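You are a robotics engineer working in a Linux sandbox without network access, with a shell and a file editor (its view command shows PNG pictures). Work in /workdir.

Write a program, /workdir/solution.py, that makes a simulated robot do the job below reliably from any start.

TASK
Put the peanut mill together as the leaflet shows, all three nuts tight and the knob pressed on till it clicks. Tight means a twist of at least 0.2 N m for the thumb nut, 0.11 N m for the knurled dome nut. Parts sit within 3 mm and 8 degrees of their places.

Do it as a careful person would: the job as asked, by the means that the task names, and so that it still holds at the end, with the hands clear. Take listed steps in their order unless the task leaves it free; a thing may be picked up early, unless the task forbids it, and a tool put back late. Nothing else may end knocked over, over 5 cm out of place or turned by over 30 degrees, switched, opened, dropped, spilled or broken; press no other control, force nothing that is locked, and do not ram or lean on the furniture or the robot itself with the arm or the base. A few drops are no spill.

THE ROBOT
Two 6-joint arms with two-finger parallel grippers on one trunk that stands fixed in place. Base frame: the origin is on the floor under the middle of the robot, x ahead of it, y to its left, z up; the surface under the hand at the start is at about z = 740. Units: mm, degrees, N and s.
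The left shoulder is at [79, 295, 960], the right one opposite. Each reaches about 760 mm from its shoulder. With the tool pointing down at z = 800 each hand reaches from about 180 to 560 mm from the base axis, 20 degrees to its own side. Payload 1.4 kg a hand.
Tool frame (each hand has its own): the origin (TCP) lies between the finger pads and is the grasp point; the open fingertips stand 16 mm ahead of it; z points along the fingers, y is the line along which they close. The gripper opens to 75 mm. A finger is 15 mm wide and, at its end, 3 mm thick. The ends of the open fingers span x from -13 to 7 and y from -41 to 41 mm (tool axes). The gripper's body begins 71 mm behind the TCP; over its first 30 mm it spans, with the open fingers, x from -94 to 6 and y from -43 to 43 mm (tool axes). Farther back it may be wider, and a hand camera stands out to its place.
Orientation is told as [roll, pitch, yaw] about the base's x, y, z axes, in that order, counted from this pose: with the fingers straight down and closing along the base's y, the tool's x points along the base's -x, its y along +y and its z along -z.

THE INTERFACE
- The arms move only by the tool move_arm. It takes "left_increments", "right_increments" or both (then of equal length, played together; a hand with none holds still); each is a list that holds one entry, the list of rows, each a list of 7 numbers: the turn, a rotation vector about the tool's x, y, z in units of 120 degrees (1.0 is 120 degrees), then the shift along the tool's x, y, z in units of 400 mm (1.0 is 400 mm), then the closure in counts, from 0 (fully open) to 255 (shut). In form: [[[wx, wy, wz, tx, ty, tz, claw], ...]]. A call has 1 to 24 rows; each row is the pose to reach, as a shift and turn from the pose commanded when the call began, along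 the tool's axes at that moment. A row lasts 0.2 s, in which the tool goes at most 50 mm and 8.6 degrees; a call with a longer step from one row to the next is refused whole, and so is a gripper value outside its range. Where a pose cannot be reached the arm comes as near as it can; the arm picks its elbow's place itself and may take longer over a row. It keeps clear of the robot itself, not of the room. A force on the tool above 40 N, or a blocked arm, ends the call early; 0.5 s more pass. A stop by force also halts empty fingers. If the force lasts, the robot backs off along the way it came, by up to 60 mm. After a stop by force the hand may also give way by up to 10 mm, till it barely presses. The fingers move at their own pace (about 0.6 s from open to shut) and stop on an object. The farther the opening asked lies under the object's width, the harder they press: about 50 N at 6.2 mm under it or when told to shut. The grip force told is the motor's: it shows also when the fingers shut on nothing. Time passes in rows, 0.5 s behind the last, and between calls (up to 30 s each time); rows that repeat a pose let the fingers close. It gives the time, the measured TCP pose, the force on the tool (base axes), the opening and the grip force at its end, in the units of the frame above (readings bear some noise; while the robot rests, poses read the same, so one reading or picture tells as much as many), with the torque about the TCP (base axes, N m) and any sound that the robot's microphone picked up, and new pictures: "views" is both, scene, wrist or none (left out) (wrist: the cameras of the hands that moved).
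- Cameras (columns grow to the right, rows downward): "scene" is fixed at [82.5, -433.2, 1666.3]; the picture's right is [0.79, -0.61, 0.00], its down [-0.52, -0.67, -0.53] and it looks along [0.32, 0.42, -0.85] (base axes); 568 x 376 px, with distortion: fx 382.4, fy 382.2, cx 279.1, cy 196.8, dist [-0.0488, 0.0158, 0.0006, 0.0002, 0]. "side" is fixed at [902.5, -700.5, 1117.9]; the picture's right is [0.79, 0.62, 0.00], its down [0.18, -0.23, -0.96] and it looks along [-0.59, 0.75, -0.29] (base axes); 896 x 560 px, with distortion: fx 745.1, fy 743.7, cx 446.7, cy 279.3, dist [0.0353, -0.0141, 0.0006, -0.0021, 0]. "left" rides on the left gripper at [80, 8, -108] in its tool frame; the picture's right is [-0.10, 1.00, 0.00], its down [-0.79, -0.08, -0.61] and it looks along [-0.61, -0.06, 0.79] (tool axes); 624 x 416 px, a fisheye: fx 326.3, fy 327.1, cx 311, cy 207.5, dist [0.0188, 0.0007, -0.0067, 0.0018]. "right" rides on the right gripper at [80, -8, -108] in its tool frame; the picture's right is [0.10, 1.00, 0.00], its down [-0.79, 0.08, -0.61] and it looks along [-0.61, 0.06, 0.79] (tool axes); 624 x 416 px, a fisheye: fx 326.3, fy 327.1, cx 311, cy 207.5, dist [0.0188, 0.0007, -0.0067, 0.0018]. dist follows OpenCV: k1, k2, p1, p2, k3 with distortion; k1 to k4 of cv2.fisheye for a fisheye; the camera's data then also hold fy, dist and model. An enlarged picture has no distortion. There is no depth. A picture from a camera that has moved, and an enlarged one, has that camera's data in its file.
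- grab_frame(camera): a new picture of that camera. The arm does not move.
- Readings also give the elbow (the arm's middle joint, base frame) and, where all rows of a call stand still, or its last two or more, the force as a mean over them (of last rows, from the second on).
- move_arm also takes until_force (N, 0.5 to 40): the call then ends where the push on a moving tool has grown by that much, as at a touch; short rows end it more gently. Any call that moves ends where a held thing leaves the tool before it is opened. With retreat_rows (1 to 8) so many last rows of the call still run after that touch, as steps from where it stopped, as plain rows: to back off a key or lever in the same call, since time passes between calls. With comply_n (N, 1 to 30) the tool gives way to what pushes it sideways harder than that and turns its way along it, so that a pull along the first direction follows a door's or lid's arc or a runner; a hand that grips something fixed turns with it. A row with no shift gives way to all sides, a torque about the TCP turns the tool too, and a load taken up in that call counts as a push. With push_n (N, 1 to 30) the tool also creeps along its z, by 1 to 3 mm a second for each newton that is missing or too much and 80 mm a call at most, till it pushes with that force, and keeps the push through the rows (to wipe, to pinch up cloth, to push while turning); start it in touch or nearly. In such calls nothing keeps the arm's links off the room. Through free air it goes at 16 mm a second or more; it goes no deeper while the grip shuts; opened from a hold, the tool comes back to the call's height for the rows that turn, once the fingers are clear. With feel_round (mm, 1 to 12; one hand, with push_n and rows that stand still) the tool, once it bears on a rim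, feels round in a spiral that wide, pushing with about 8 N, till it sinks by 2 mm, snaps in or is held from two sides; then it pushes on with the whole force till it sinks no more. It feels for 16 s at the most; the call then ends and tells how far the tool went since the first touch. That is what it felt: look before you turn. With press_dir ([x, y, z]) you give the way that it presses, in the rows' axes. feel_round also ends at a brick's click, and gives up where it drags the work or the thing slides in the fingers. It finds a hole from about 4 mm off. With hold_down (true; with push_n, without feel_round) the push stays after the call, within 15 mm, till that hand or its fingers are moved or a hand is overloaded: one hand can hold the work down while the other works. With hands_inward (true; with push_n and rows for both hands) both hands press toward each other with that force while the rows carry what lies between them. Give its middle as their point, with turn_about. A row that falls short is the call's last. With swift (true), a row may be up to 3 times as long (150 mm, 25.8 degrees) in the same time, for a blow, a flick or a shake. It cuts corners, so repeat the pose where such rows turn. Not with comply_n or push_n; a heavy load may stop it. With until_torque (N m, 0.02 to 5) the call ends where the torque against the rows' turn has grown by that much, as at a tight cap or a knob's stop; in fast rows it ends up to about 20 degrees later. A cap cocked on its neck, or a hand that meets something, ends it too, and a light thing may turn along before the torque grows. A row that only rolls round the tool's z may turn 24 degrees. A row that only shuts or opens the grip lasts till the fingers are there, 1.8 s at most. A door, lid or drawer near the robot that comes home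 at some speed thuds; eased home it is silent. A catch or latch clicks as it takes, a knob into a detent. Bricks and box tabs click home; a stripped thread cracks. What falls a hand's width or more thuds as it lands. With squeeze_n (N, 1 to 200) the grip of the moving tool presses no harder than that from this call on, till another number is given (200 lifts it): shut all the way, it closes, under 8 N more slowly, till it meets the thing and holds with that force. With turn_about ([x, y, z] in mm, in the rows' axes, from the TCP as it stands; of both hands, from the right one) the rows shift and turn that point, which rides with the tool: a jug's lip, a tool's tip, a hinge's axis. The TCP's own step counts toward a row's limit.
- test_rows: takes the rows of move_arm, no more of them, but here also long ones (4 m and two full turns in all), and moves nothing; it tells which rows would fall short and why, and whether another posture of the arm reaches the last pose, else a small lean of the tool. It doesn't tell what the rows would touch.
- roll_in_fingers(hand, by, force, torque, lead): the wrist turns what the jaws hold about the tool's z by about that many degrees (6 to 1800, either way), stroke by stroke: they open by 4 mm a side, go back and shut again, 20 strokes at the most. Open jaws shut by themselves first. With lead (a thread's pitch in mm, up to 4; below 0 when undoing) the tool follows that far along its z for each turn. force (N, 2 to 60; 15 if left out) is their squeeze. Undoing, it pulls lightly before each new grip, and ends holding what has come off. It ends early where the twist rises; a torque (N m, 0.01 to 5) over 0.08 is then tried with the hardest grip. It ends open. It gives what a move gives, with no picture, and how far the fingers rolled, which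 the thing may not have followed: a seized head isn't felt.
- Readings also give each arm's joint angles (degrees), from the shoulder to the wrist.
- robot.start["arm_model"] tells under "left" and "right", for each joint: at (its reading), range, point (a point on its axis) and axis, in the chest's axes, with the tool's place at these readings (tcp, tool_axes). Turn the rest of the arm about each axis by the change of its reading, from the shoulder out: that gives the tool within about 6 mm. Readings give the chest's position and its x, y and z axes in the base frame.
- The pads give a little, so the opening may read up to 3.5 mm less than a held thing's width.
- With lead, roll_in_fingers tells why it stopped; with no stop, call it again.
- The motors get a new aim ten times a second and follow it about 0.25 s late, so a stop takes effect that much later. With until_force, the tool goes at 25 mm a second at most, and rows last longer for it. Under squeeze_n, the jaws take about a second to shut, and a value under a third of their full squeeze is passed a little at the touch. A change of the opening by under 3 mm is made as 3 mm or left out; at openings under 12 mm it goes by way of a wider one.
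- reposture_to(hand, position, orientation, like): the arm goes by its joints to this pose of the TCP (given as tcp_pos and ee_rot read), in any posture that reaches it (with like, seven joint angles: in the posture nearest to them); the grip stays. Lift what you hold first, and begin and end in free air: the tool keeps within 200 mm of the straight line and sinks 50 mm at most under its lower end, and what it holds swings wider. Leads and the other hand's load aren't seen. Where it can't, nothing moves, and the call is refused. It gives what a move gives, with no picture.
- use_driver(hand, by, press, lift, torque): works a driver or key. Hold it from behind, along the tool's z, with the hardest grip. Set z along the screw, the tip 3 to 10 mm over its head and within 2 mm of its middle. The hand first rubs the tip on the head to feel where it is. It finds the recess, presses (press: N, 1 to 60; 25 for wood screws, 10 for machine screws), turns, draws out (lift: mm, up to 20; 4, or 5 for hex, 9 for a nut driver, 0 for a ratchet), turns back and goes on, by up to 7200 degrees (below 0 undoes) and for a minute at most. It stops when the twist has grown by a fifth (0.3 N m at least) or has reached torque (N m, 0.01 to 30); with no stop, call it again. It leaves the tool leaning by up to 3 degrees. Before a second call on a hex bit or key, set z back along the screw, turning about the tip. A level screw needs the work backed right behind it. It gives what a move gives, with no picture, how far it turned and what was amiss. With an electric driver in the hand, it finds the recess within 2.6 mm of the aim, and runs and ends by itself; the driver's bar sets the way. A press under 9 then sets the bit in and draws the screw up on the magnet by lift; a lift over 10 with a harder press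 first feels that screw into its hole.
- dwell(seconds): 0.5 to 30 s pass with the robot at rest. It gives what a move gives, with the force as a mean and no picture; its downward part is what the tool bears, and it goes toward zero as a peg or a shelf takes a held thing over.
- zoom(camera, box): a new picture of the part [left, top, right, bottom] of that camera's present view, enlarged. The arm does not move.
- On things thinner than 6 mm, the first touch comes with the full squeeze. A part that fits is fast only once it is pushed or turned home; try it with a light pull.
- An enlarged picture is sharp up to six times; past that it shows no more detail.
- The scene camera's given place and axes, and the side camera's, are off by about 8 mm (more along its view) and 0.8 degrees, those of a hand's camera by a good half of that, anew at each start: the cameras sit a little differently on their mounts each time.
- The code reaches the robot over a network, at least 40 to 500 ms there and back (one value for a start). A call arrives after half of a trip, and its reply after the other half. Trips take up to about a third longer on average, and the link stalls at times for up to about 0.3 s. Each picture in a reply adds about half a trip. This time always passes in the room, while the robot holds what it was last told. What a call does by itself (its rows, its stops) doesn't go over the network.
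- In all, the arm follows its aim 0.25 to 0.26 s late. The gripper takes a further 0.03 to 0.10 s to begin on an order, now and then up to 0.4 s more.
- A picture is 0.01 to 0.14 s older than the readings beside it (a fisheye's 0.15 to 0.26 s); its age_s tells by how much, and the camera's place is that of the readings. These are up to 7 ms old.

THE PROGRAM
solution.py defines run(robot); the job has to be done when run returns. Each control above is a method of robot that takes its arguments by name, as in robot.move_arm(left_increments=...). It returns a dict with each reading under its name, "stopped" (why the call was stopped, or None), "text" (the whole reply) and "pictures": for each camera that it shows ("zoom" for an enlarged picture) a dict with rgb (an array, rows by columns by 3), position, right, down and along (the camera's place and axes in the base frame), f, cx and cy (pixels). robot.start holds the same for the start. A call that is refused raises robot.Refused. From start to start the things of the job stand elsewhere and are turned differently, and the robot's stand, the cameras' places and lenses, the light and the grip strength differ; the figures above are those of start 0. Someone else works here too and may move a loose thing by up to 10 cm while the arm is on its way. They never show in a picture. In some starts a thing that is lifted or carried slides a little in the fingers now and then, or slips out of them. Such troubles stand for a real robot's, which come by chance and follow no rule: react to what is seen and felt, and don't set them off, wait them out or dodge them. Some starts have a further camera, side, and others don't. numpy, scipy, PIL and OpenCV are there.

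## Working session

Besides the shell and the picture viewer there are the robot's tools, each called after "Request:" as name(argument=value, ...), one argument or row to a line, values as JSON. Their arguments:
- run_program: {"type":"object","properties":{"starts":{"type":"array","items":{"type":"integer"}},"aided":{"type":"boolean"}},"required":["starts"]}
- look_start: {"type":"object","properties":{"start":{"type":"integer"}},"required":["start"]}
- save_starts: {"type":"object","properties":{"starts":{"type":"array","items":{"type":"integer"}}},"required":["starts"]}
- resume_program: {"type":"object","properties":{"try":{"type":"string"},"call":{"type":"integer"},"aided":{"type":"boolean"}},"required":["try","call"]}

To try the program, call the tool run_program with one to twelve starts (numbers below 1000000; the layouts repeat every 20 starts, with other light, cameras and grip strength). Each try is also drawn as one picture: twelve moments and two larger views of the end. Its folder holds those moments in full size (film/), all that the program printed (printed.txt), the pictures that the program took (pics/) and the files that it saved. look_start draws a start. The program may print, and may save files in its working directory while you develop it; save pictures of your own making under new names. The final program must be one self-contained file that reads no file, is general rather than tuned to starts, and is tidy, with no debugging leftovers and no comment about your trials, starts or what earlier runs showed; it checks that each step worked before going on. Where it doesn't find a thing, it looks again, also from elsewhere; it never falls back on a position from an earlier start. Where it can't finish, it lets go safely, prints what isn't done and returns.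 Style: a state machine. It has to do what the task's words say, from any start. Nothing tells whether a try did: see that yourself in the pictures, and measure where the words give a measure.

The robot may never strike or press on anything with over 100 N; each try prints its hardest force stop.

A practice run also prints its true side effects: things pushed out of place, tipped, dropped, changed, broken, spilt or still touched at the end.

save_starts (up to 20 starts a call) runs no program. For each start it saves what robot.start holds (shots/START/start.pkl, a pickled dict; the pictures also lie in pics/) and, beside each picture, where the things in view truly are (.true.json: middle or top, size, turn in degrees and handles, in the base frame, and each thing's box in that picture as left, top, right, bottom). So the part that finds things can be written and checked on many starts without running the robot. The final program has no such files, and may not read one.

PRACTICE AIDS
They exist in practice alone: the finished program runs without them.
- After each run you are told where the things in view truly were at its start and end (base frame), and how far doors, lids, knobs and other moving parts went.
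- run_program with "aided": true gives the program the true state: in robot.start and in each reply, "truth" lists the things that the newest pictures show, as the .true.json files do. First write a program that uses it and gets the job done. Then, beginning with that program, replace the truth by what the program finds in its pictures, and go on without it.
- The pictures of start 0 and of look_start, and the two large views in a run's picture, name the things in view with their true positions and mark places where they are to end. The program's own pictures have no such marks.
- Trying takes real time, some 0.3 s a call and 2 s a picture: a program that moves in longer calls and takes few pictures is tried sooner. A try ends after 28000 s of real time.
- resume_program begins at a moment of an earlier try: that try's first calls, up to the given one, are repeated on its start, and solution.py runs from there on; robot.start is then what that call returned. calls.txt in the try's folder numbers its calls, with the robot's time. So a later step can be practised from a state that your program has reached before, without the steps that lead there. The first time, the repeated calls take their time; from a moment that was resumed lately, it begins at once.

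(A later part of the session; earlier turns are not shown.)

```bash
cd /workdir/dev; cat x_common.py x_seq.py x_res.py x_data.py lib.py mock.py build.py
```

```text
import os,pickle,time,sys,traceback
cv2.setNumThreads(1); MOCK=globals().get('MOCK')
np.set_printoptions(precision=2,suppress=True,linewidth=190,legacy='1.25')
START=int(os.getcwd().split('start')[-1].split('_')[0]) if 'start' in os.getcwd() else -1
NAMES={'mill stand':'stand','catch cup':'cup','mill deck':'deck','burr ring':'ring','burr shaft':'shaft','feed auger':'auger','seal ring':'seal','mill hopper':'hopper','hopper lid':'lid','crank spacer':'spacer','mill crank':'crank','thumb nut':'nut','knurled dome nut':'dome','crank knob':'knob','burr board':'left board','crank board':'right board'}
class Tap:
    """wraps robot: counts calls, keeps truth"""
    def __init__(s,robot):
        global TAP; TAP=s
        s.r=robot; s.start=robot.start; s.Refused=robot.Refused; s.n=0; s.truth={}; s.time=0; s.log=open('calls.log','w'); s.out=open('notes.log','w'); s.data=[]; s.take(robot.start)
    def take(s,r):
        s.time=r.get('time_s',s.time)
        for t in r.get('truth') or []:
            n=NAMES.get(t['name'],t['name'])
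            if n=='board': n='left board' if 'burr' in t['name'] else 'right board'
            if n=='nut': n='left nut' if t['centre'][1]>s.mid(r) else 'right nut'
            s.truth[n]=t
    def mid(s,r):
        for t in list(r['truth'])+list(s.truth.values()):
            if t['name']=='mill stand': return t['centre'][1]
        return 0
    def __getattr__(s,k):
        def f(**kw):
            r=getattr(s.r,k)(**kw); s.n+=1; s.take(r)
            extra=[l for l in r['text'].split('\n') if not l.startswith(('left_','right_','chest','time_s','left joints','right joints'))]
            h='left' if 'left_increments' in kw or kw.get('hand')=='left' else 'right'
            if k not in('zoom','grab_frame','test_rows'):
                who=[f.name for f in traceback.extract_stack()[:-1] if f.name not in('play','glide','logged','f')][-3:]
                print(s.n,r.get('time_s'),h[0],'>'.join(who),*[len(b[0]) if 'incr' in a else f'{a}={b}' for a,b in kw.items()],r[h+'_tcp_pos'],r[h+'_ee_rot'],'F',r[h+'_contact_force'],'M',r[h+'_moment'],r[h+'_opening'],r[h+'_grasp_force'],r['stopped'] or '',' / '.join(extra),file=s.log,flush=True)
                if any(extra): note('TEXT',r['stopped'],extra)
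            s.extra=extra
            return r
        return f
def note(*a):
    for f in(TAP.out,TAP.log): print('#',TAP.n,*a,file=f,flush=True)
def true_pose(t):
    sh=SHAPES[NAMES[t['name']]]; R=rz(t['yaw']*DEG); c=np.array(t['centre'])-R@sh.middle; c[2]=t['foot_top_z'][0]; return pose(R,c)
def brief(t): return f"{t['centre']} yaw {t['yaw']} tilt {t['tilt']} z {t['foot_top_z']}".replace('.0','') if t else ''
def overlay(name,matches):
    ims=[]
    for v in {id(m.view):m.view for m in matches}.values():
        im=(255*(v.rgb/255)**0.75).astype(np.uint8)
        for m in matches:
            if m.view is v:
                W,_,_,tr=m.residuals(0.3)
                for u,t in zip(v.project(W),tr): cv2.circle(im,(int(u[0]*16),int(u[1]*16)),12,(0,255,255) if t>0.4 else (255,0,255),-1,cv2.LINE_AA,4)
        ims.append(cv2.copyMakeBorder(im[::-1,::-1],0,max(0,624-im.shape[0]),0,0,0)[:624])
    if ims: cv2.imwrite(name+'.jpg',np.hstack(ims)[...,::-1])
def after(owner,name):
    def deco(g):
        f=owner[name] if isinstance(owner,dict) else getattr(owner,name)
        def logged(*a,**k):
            r=f(*a,**k); g(r,*a,**k); return r
        owner.__setitem__(name,logged) if isinstance(owner,dict) else setattr(owner,name,logged)
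    return deco
@after(Arm,'play')
def _(r,a,*x,**k): TAP.data.append((TAP.n,a.name,a.command,a.read,a.force,a.moment))
@after(globals(),'fit')
def _(r,*x,**k): TAP.matches=r
@after(globals(),'close_look')
def _(r,sc,a,t): overlay(f'{TAP.n:04d}_pre_{t.kind}',TAP.matches); note('close',t.name,round(agreement(TAP.matches),2),t.middle,brief(TAP.truth.get(t.name)))
@after(Gauge,'__init__')
def _(r,g,sc,arms,*x,**k):
    a=g.arm; overlay(f'{TAP.n:04d}_{a.held.kind if a.held else "look"}',TAP.matches); out=[]
    if a.held:
        T=a.T@a.grip; out=['rel',(T-seat_pose(sc,a.held))[:3,3],'lean',T[:2,2]/DEG,'yaw',round(wrap(heading(T[:,0])-heading(sc.stand.T[:,0]),np.pi)/DEG,1),brief(TAP.truth.get(a.held.name))]
    note('gauge',' '.join(f'{t.kind[:3]}{v:.2f}'.replace('0.','.') for t,v in g.agreement.items() if v),'bias',(a.T-inv(a.bias)@a.T)[:3,3].round(1),round(norm(rotvec(a.bias[:3,:3]))/DEG,1),*out)
@after(globals(),'seated')
def _(r,sc,a,t,*x): overlay(f'{TAP.n:04d}_seated_{t.kind}',TAP.matches); note('seated',t.name,r,round(agreement(TAP.matches),2),(t.T-seat_pose(sc,t))[:3,3],t.T[:2,2]/DEG,brief(TAP.truth.get(t.name)))
def add_boards(sc,truth):
    for n,p,o in(('left board','seal',[-62,-85,0]),('right board','spacer',[-20,-105,0])):
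        if n not in sc.things: t=truth[p]; R=rz(t['yaw']*DEG); sc.things[n]=Thing(n,n); sc.things[n].T=pose(R,np.r_[t['centre'][:2],740]-R@o)
if MOCK:
    def adjust(*a): pass
    def agreement(m,f=None): return 0.9
    def search(views,shape,poses,*a): return [(1,poses[len(poses)//2])]
def setup(robot):
    R=Tap(robot); sc=Scene(R)
    def sync(names=None):
        for n,t in R.truth.items():
            if names is None or n in names: sc.things.setdefault(n,Thing(n,NAMES[t['name']])).T=true_pose(t)
        if sc.stand.T[1,0]<0: sc.stand.T=sc.stand.T@pose(rz(np.pi))
    sync(); sc.stand.fitted=True
    for a,(e,m) in zip(sc.arms,pickle.load(open(f'/workdir/dev/cal/{START}.pkl','rb'))):
        if MOCK: a.errors[:]=0
        else: a.errors,a.mount=e,m
    for a in sc.arms: sc.travel(a,rest_pose(a)); snap(sc,a)
    sync()
    return R,sc,sync
def move_stand(R,sc,sync):
    bl=np.array(R.truth['shaft']['centre'])+[-20,5,0]; C=np.array([max(bl[0]-90,430),bl[1]-300,740.]); goals=[C+[0,75,0],C-[0,75,0]]
    for it in range(4):
        P=[apply(sc.stand.T,[x,0,0]) for x in (75,-75)]; e=[norm(p-g) for p,g in zip(P,goals)]
        if max(e)<25: break
        k=int(np.argmin([p[0] for p in P])) if min(e)>25 and it==0 else int(np.argmax(e)); a=sc.arms[k]
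        ok=drag_post(sc,a,P[k],P[1-k],goals[k])
        if MOCK: [t for t in R.r.things if t['kind']=='stand'][0]['T']=pose(rz(1.5),C)
        snap(sc,a); sync(['stand']); note('drag',k,ok,brief(R.truth['stand']),C); sc.travel(a,rest_pose(a))
def step(R,sc,name):
    t=sc.things[name]; t0=time.process_time(); g=plan_grasp(sc,t); a=g.arm
    note('==',name,a.name,'score',round(g.score,1),'open',g.opening,'tilt',round(angle_between(g.tool[:3,2],-UP)/DEG),'q',(a.joints_for(t.T@g.tool)/DEG).round(),'rest',g.rest,'cpu',round(time.process_time()-t0,1))
    o=sc.other(a); sc.travel(o,rest_pose(o))
    pick(sc,t,g); hover(sc,g); I=Insertion(sc,g)
    try: (I.align(I.seat.entry+3.5),I.lower(I.seat.entry)) if name in('dome','knob') else I.run()
    except Trouble as e: note(e)
    if name=='crank':
        for goal in (180+np.array(sorted(range(-180,180,10),key=abs)))*DEG:
            turn=wrap(goal-I.spin)
            if comfort(a,I.goal(0,turn))>0.4: break
        a.follow([I.goal(-1,turn*k) for k in eased(abs(turn)/(6*DEG))]); I.spin+=turn; note('crank turned',turn/DEG,goal/DEG)
    if name=='knob':
        save(R,sc)
        for f in(4,8,12,16,20,24,28):
            try: press(a,I.goal(max(I.lift,0)),f)
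            except Trouble as e: print(e); break
            print('press',f,round(I.lift,1),a.force,(a.miss(I.goal(I.lift))/[DEG,DEG,DEG,1,1,1]),R.extra)
            if 'click' in a.reply['text']: break
        a.relax()
    I.look(); lift=I.lift; let_go(sc,a); withdraw(a,HOLDS[t.kind]); ok=seated(sc,a,t,lift if t.kind in('nut','dome','knob') else 0)
    print(name,R.n,R.time,'lift',round(lift,1),ok,brief(R.truth[name])); t.fitted=True; t.T=t.T if ok else design_pose(sc,t)
def save(R,sc):
    pickle.dump(dict(n=R.n,truth=R.truth,things={n:(t.kind,t.T,t.fitted) for n,t in sc.things.items()},arms=[{k:(v.name if isinstance(v,Thing) else v) for k,v in vars(a).items() if k!='robot'} for a in sc.arms]),open(f'state_{R.n}.pkl','wb'))
def run(robot):
  try:
    R,sc,sync=setup(robot); move_stand(R,sc,sync)
    for name in {9:'deck ring shaft auger seal hopper',6:'deck hopper left_nut right_nut',1:'deck ring shaft hopper lid spacer crank dome knob',15:'cup deck ring seal shaft auger'}[START].split():
        step(R,sc,name.replace('_',' ')); save(R,sc)
  except Exception: print(''.join(traceback.format_exc().splitlines(True)[-7:]))
  pickle.dump(TAP.data,open('data.pkl','wb'))
def load(robot,run,n):
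    R=Tap(robot); S=pickle.load(open(f'/workdir/runs/{run}/state_{n}.pkl','rb')); R.n=n; R.truth={**S['truth'],**R.truth}
    sc=Scene.__new__(Scene); sc.robot=R; sc.furniture=[(CHEST,np.eye(4))]; sc.arms=[]; sc.things={}
    for d in S['arms']: a=Arm.__new__(Arm); vars(a).update(d); a.robot=R; sc.arms.append(a)
    for name,(kind,T,f) in S['things'].items():
        t=sc.things[name]=Thing(name,name if 'board' in name else kind); t.T,t.fitted=T,f
    add_boards(sc,R.truth)
    for a in sc.arms: a.held=a.held and sc.things[a.held]
    if MOCK:
        for a in sc.arms:
            T=a.T; a.errors=0*a.errors; a.bias=np.eye(4); a.trim[:]=0; a.mount=a.told_mount; a.read=a.command=robot.T[a.name]=robot.cmd[a.name]=T; robot.op[a.name]=a.opening
        robot.things=[dict(t=R.truth[n],kind=t.kind,T=t.T,shape=t.shape) for n,t in sc.things.items() if n in R.truth]
    return R,sc
def screw(R,sc,a,t):
    S=Screwing(sc,a,t); print(t.name,'tilt',round(S.tilt/DEG),'arc',round(S.first/DEG),round(S.last/DEG)); S.approach(); stops=0
    if 0:
        for end in('first','last'):
            ys=np.linspace(S.yaw,getattr(S,end),12); r=probe(R,a,[S.tool(y) for y in ys]); print(end,r)
    for i in range(0):
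        S.regrip(10,True); note('stroke',i,'lift',round(t.lift,1),brief(R.truth[t.name]),'|',brief(R.truth['crank' if t.kind=='dome' else 'stand']))
        stop=S.swing(S.last,8*DEG,4 if i<3 else 1,until_torque=0.1); t.lift-=PITCH[t.kind]*(S.first-S.yaw)/2/np.pi
        if stop:
            print(i,R.n,'stop after',round((S.first-S.yaw)/DEG),'lift',round(t.lift,1),a.moment,R.truth[t.name]['foot_top_z'])
            if t.lift<1.5: break
    for tq in ((.2,.3,.3,.45,.6,.9) if t.name=='left nut' else (.3,.3) if t.kind=='nut' else (.12,.2,.2,.3)):
        S.regrip(200,True); y0=R.truth[t.name]['yaw']; stop=S.swing(S.first-30*DEG,1.4*DEG,until_torque=tq); m=a.moment; o=sc.other(a); F=a.reply[o.name+'_contact_force']; ex=R.extra; S.look()
        print('tq',tq,stop,'hand',round((S.first-S.yaw)/DEG,1),'nut',y0,R.truth[t.name]['yaw'],m[2],F,R.truth['stand']['yaw'],R.truth['stand']['tilt'],R.truth['crank']['yaw'],ex)
    a.jaws(S.opening); withdraw(a,S.hold)
def probe(R,a,poses):
    steps=[inv(a.command)@a.aim(a.joints_for(T)) for T in poses]
    r=R.test_rows(**{a.name+'_increments':[[np.r_[rotvec(D[:3,:3])/(120*DEG),D[:3,3]/400,a.claw].tolist() for D in steps]]})
    return r['text'][:260]
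def run(robot):
  try:
    if START==6:
        R,sc=load(robot,'013_start6',230)
        for a,n in zip(sc.arms[::-1],('right nut','left nut')):
            sc.travel(sc.other(a),rest_pose(sc.other(a))); screw(R,sc,a,sc.things[n]); save(R,sc)
    else:
        R,sc=load(robot,'016_start1',369); Rt,L=sc.arms; R.n=526
        if not MOCK: Rt.note(robot.start); L.note(robot.start); Rt.command=Rt.read.copy()
        d=sc.things['dome']; d.lift=0; d.T=design_pose(sc,d)
        for a in sc.arms: a.bias=np.eye(4)
        Rt.jaws(40); withdraw(Rt,None)
        try: screw(R,sc,Rt,sc.things['dome'])
        except Trouble as e: print(e,R.extra); Rt.jaws(45); withdraw(Rt,None)
        sc.travel(Rt,rest_pose(Rt)); L.relax(); L.jaws(30); withdraw(L,None); c=sc.things['crank']; sc.travel(L,rest_pose(L))
        for a in sc.arms: look_from(sc,a,c.middle,-a.side*50*DEG,60*DEG,300)
        g=Gauge(sc,sc.arms,c.middle,80,6); s,c.T=hunt(g.views,c.shape,c.T,8,(7,3.5,2),sc.bodies(c)); overlay('crank',TAP.matches); print('crank',s,heading(c.T[:,0])/DEG,c.T[:2,2]/DEG,brief(R.truth['crank'])); save(R,sc)
        step(R,sc,'knob')
  except Exception: print(''.join(traceback.format_exc().splitlines(True)[-1:]))
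  pickle.dump(TAP.data,open('data.pkl','wb'))
def pack(v): return dict(pic={k:x for k,x in v.picture.items()},T=v.frame.T,mount=v.mount,other=v.hands[1][1].T)
_run=run
def run(robot):
  if START<20 and not(MOCK and START==5): return _run(robot)
  try:
    R=Tap(robot); sc=Scene(R); D={}; sc.furniture.append(UNKNOWN)
    for a in sc.arms: sc.travel(a,rest_pose(a))
    for a in sc.arms:
        look_from(sc,a,np.array([520,-50,740.]),-a.side*32*DEG,45*DEG,400)
        if not MOCK: calibrate_camera(sc,a)
        D['first',a.name]=pack(snap(sc,a)); sc.travel(a,rest_pose(a))
    st=sc.things['stand']=Thing('stand','stand'); st.T=true_pose(R.truth['stand']); S=[]
    for a in sc.arms: sight_stand(sc,a,S); sc.travel(a,rest_pose(a))
    for a in sc.arms: D[a.name]=[pack(v) for v in survey(sc,a)]; sc.travel(a,rest_pose(a))
    D['truth']=R.truth; D['stand']=st.T; D['cal']=[(a.errors,a.mount) for a in sc.arms]; pickle.dump(D,open('survey.pkl','wb'))
    print(len(S),round(min(s.agreement for s in S),2),st.T[:2,3]-R.truth['stand']['centre'][:2])
  except Exception: print(''.join(traceback.format_exc().splitlines(True)[-3:]))
import glob,sys,pickle,time,os
sys.path.insert(0,'/workdir/dev')
for _f in sorted(glob.glob('/workdir/dev/src/*.py')): exec(compile(open(_f).read(),_f,'exec'))
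from mont import mont
import kin
np.set_printoptions(precision=2,suppress=True,linewidth=190)
NAMES={'mill stand':'stand','catch cup':'cup','mill deck':'deck','burr ring':'ring','burr shaft':'shaft','feed auger':'auger','seal ring':'seal','mill hopper':'hopper','hopper lid':'lid','crank spacer':'spacer','mill crank':'crank','thumb nut':'nut','knurled dome nut':'dome','crank knob':'knob','burr board':'left board','crank board':'right board'}
def true_things(truth):
    out=[]
    for t in truth:
        n=NAMES.get(t['name'])
        if n in SHAPES and t['tilt']==0:
            R=rz(t['yaw']*DEG); c=np.array(t['centre'])-R@SHAPES[n].middle; c[2]=t['foot_top_z'][0]
            out.append((n,pose(R,c)))
    return out
def draw(view,items,scale=1,others=()):
    im=cv2.resize(view.rgb,None,fx=scale,fy=scale,interpolation=cv2.INTER_CUBIC) if scale!=1 else view.rgb.copy()
    for shape,T in items:
        P,_=view.outline(shape,T,others)
        for u in (view.project(apply(T,P))+0.5)*scale-0.5: cv2.circle(im,(int(u[0]*16),int(u[1]*16)),14,(0,255,255),-1,cv2.LINE_AA,4)
    return im
def true_views(run):
    L=pickle.load(open(f'/workdir/runs/{run}/log.pkl','rb')); C=pickle.load(open(f'/workdir/runs/{run}/cams2.pkl','rb'))[1]; out=[]
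    for l in L:
        if l['kind']=='pic' and l['cam'] in('left','right'):
            c=min(C,key=lambda c:norm(c['C'][:3,3]-l['position']))
            if norm(c['C'][:3,3]-l['position'])<3: v=View(l,Frame(c['Ct'])); v.tag=l['tag']; v.h=l['cam']; out.append(v)
    return out,list({(t['name'],tuple(t['centre'])):t for l in L for t in (l.get('truth') or [])}.values())
"""crude stand-in robot: catches Python errors and planning failures before a real try. usage: mock.py START..."""
import sys,os,glob,json,pickle,runpy,time,traceback
import numpy as np,cv2
from scipy.spatial.transform import Rotation
sys.path.insert(0,'/workdir/dev'); import kin
COL=dict(stand=(170,45,35),hopper=(170,45,35),cup=(150,130,105),deck=(175,160,140),ring=(60,55,55),shaft=(120,105,95),auger=(215,195,160),seal=(40,65,125),nut=(170,120,20),lid=(225,210,180),spacer=(50,130,55),crank=(45,40,40),dome=(200,190,180),knob=(150,90,35),board=(205,160,100))
class Mock:
    class Refused(Exception): pass
    def __init__(s,G,n):
        s.G=G; S=pickle.load(open(f'/workdir/shots/{n}/start.pkl','rb')); s.t=0; s.T={h:kin.read_pose(S,h) for h in kin.SIDE}; s.cmd=dict(s.T); s.op={h:75. for h in s.T}; s.held={}
        s.lens={h:S['pictures'][h] for h in s.T}; s.M={h:kin.inv(s.T[h])@G['camera_pose'](s.lens[h]) for h in s.T}
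        seen={(t['name'],tuple(t['centre'])):t for f in glob.glob(f'/workdir/shots/{n}/pics/*.true.json') for t in json.load(open(f))['things']}
        s.things=[dict(t=t,kind=G['NAMES'][t['name']],T=G['true_pose'](t)) for t in seen.values()]
        f=f'/workdir/dev/poses/{n%20}.pkl'
        if os.path.exists(f): s.things=pickle.load(open(f,'rb'))
        for t in s.things: t['shape']=G['SHAPES'][t['kind']]
        s.start={**S,'truth':s.truth()}; s.pics=0
    def truth(s):
        A=s.G['apply']
        return [dict(t['t'],centre=A(t['T'],t['shape'].middle).round(1).tolist(),yaw=round(np.degrees(s.G['heading'](t['T'][:,0])),1),foot_top_z=[round(t['T'][2,3],1),0],T=t['T']) for t in s.things]
    def reply(s,**k):
        r=dict(stopped=None,time_s=round(s.t,1),text='',pictures={}); r.update(k)
        for h,T in s.T.items(): r.update({h+'_tcp_pos':T[:3,3].round(2).tolist(),h+'_ee_rot':Rotation.from_matrix(T[:3,:3]@kin.DOWN).as_euler('xyz',degrees=True).round(2).tolist(),h+'_opening':s.op[h],h+'_contact_force':(0.6*(T-s.cmd[h])[:3,3]).tolist(),h+'_moment':[0,0,0],h+'_grasp_force':30*(h in s.held)})
        return r
    def dwell(s,seconds): s.t+=seconds+.5; return s.reply()
    def move_arm(s,**k):
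        G=s.G; n=0
        for h in s.T:
            if h+'_increments' not in k: continue
            rows=k[h+'_increments'][0]; P=s.cmd[h]; n=len(rows); assert 1<=n<=24
            for r in rows:
                T=s.cmd[h]@kin.pose(kin.rot(np.radians(120)*np.array(r[:3])),400*np.array(r[3:6])); d,a=G['gap'](P,T); P=T; f=3 if k.get('swift') else 1
                if d>50*f or np.degrees(a)>8.6*f or not 0<=r[6]<=255: raise s.Refused(f'step {d} {np.degrees(a)} {r[6]}')
                q=kin.ik(h,T)
                if q is None or any(q<kin.Q_LO) or any(q>kin.Q_HI): print('MOCK unreachable',h,T[:3,3])
            z0=s.T[h][2,3]; s.cmd[h]=T; T=T.copy(); op=75*(1-rows[-1][6]/255)
            if h in s.held and (op<s.op[h]-.5 if s.held[h][0]['kind']=='deck' else op>s.op[h]+.5): del s.held[h]; s.op[h]=op
            for t in s.things:
                if t['kind']=='deck' and h not in s.held and s.op[h]<34<op and np.linalg.norm((T-t['T'])[:3,3])<35: s.held[h]=(t,kin.inv(T)@t['T']); s.op[h]=34
            if h in s.held:
                t,g=s.held[h]; oth=[(o['shape'],o['T']) for o in s.things if o is not t]
                if 'MOCK_FLOOR' in G:
                    T[2,3]+=max(0,G['MOCK_FLOOR'](s,t,T@g))
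                t['T']=T@g
            else:
                if op<s.op[h]:
                    ys=np.arange(-s.op[h]/2,s.op[h]/2,.25); Pn=np.array([[(x,y,z) for y in ys] for x,z in((4,12.5),(1,10.5),(0,8),(-2,3))])
                    for t in s.things:
                        ins=(t['shape'].distance(G['apply'](kin.inv(t['T'])@T,Pn))<0).any(0)
                        if ins.any() and np.ptp(ys[ins])>op and 'board' not in t['kind']:
                            op=op if t['kind']=='seal' else np.ptp(ys[ins]); g=kin.inv(T)@t['T']; g[1,3]-=(ys[ins][0]+ys[ins][-1])/2; s.held[h]=(t,g); break
                s.op[h]=op
            s.T[h]=T
        s.t+=0.8+0.2*n; return s.reply()
    def render(s,h,p):
        G=s.G; C=s.T[h]@s.M[h]; p=dict(p,position=C[:3,3],right=C[:3,0],down=C[:3,1],along=C[:3,2]); im=np.full(p['rgb'].shape,(160,110,60),np.uint8); B=kin.inv(C); polys=[]
        for t in s.things+[dict(shape=G['gripper_shape'](s.op[h]),T=s.T[h],kind='g')]:
            for b in t['shape'].bodies[:6]:
                E=b.creases(2)+(b.silhouettes(G['apply'](kin.inv(t['T']),C[:3,3]),1) if t['kind']!='g' else []); P=G['apply'](B@t['T'],G['join_edges'](E)[0])
                if P[:,2].min()>5: polys.append((P[:,2].mean()+(999 if 'board' in t['kind'] else 150 if t['kind']=='stand' else 0),G['lens_pixels'](p,P),COL.get(t['kind'].split()[-1],(30,28,26))))
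        for _,u,c in sorted(polys,key=lambda a:-a[0]): cv2.fillConvexPoly(im,cv2.convexHull((np.clip(u,-9999,9999)*16).astype(np.int32)),c,cv2.LINE_AA,4)
        p['rgb']=im; s.t+=0.6; s.pics+=1; return p
    def grab_frame(s,camera): return dict(pictures={camera:s.render(camera,s.lens[camera])},text='',truth=s.truth())
    def zoom(s,camera,box):
        L=s.lens[camera]; assert box[0]>=0 and box[1]>=0 and box[2]<=624 and box[3]<=416,box
        u=(np.array(box,float).reshape(2,2)-[L['cx'],L['cy']])/L['f']; r=np.linalg.norm(u,axis=1,keepdims=True); u=u*np.tan(r)/r; f=624/np.ptp(u,axis=0).max(); c=312-f*u.mean(0)
        return dict(pictures={'zoom':s.render(camera,dict(f=f,cx=c[0],cy=c[1],rgb=np.zeros((624,624,3))))},text='',truth=s.truth())
if __name__=='__main__':
  for n in map(int,sys.argv[1:]):
    d=f'/tmp/mock/start{n}'; os.makedirs(d,exist_ok=True); os.chdir(d); G={'MOCK':True,'__name__':'solution'}; exec(compile(open('/workdir/solution.py').read(),'solution.py','exec'),G); m=Mock(G,n); t0=time.time()
    try: G['run'](m)
    except Exception: print(''.join(traceback.format_exc().splitlines(True)[-7:]))
    print('mock',n,'sim',round(m.t),'pics',m.pics,'cpu',round(time.time()-t0))
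import glob,sys
parts=[open(f).read().strip('\n') for f in sorted(glob.glob('/workdir/dev/src/*.py'))]+[open('/workdir/dev/'+f).read() for f in sys.argv[1:]]
open('/workdir/solution.py','w').write('\n\n\n'.join(parts)+'\n')
compile(open('/workdir/solution.py').read(),'solution.py','exec')
```

Request:
resume_program(
  try="016_start1",
  call=526,
  aided=true,
)

```text
start 1: the program ran to its end; ended at 1022 s after 96 calls; force stops 0; side effects: none; picture: runs/017_start1/film.png
truly, at the start (base frame, mm): mill stand middle [482.0, 93.0, 798.0], turned -134.0 degrees; catch cup middle [508.0, 520.0, 767.0], turned -15.0 degrees; mill deck middle [610.0, 375.0, 761.0], turned -90.0 degrees; burr ring middle [478.0, 342.0, 759.0], turned -108.0 degrees; burr shaft middle [530.0, 370.0, 809.0], turned -90.0 degrees; feed auger middle [405.0, 315.0, 764.0], turned 28.0 degrees; seal ring middle [425.0, 437.0, 760.0], turned -90.0 degrees; mill hopper middle [607.0, -225.0, 774.0], turned -90.0 degrees; hopper lid middle [488.0, -186.0, 761.0], turned -132.0 degrees; crank spacer middle [405.0, -205.0, 760.0], turned -90.0 degrees; mill crank middle [418.0, -283.0, 760.0], turned 41.0 degrees; thumb nut middle [487.0, 276.0, 756.0], turned 169.0 degrees; thumb nut middle [376.0, -136.0, 756.0], turned 78.0 degrees; knurled dome nut middle [607.0, -409.0, 749.0], turned 89.0 degrees; crank knob middle [558.0, -368.0, 759.0], turned -44.0 degrees; burr board middle [510.0, 375.0, 749.0], turned -90.0 degrees
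truly, at the end (base frame, mm): mill stand middle [431.0, 81.0, 798.0], turned -96.0 degrees; catch cup middle [508.0, 520.0, 767.0], turned -15.0 degrees; mill deck middle [431.0, 82.0, 822.0], turned -96.0 degrees; burr shaft middle [431.0, 82.0, 871.0], turned 31.0 degrees; feed auger middle [405.0, 315.0, 764.0], turned 29.0 degrees; seal ring middle [425.0, 437.0, 760.0], turned -90.0 degrees; mill hopper middle [431.0, 81.0, 860.0], turned -96.0 degrees; hopper lid middle [432.0, 82.0, 891.0], turned -95.0 degrees; crank spacer middle [432.0, 82.0, 906.0], turned -23.0 degrees; mill crank middle [461.0, 65.0, 918.0], turned -29.0 degrees; thumb nut middle [487.0, 276.0, 756.0], turned 169.0 degrees; thumb nut middle [376.0, -136.0, 756.0], turned 78.0 degrees; knurled dome nut middle [431.0, 82.0, 930.0], turned 34.0 degrees; crank knob middle [491.0, 47.0, 929.0], turned -11.0 degrees; crank board middle [510.0, -225.0, 749.0], turned -90.0 degrees; peanut mill leaflet middle [801.0, 101.0, 873.0], turned -91.0 degrees
dome tilt 40 arc -30 -90
tq 0.12 False hand 30.0 nut 152.0 122.0 0.02 [-0.9, -0.2, 0.0] -96.0 0 -24.0 []
tq 0.2 False hand 30.0 nut 110.0 81.0 0.08 [0.2, -0.3, -0.6] -96.0 0 -24.0 []
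tq 0.2 False hand 30.0 nut 89.0 59.0 -0.03 [-0.8, -0.4, -0.1] -96.0 0 -24.0 []
tq 0.3 False hand 30.0 nut 50.0 20.0 0.09 [0.3, 0.1, 0.0] -96.0 0 -24.0 []
crank 0.8161670119624329 -26.1587132360188 [2.36 3.26] [462, 67, 919] yaw -25 tilt 1 z [907, 932]
press 4 -2.0 [-6.2 -3.3 -0.7] [ 1.92 -2.18  0.26  4.26  6.15 -0.27] []
press 8 -6.0 [ 0.7 -0.3  7. ] [ 0.37 -1.35  0.24  1.33  3.05 -0.13] []
press 12 -9.2 [ 0.5 -1.1  9.2] [ 0.15 -1.48  0.73 -1.25  2.14 -0.12] []
the right arm stopped: stopped in row 11 (right hand): the arm was blocked; the commanded pose is now the measured one
knob 622 1021.5 lift -6.7 False [491, 47, 929] yaw -11 tilt 3 z [910, 949]
```

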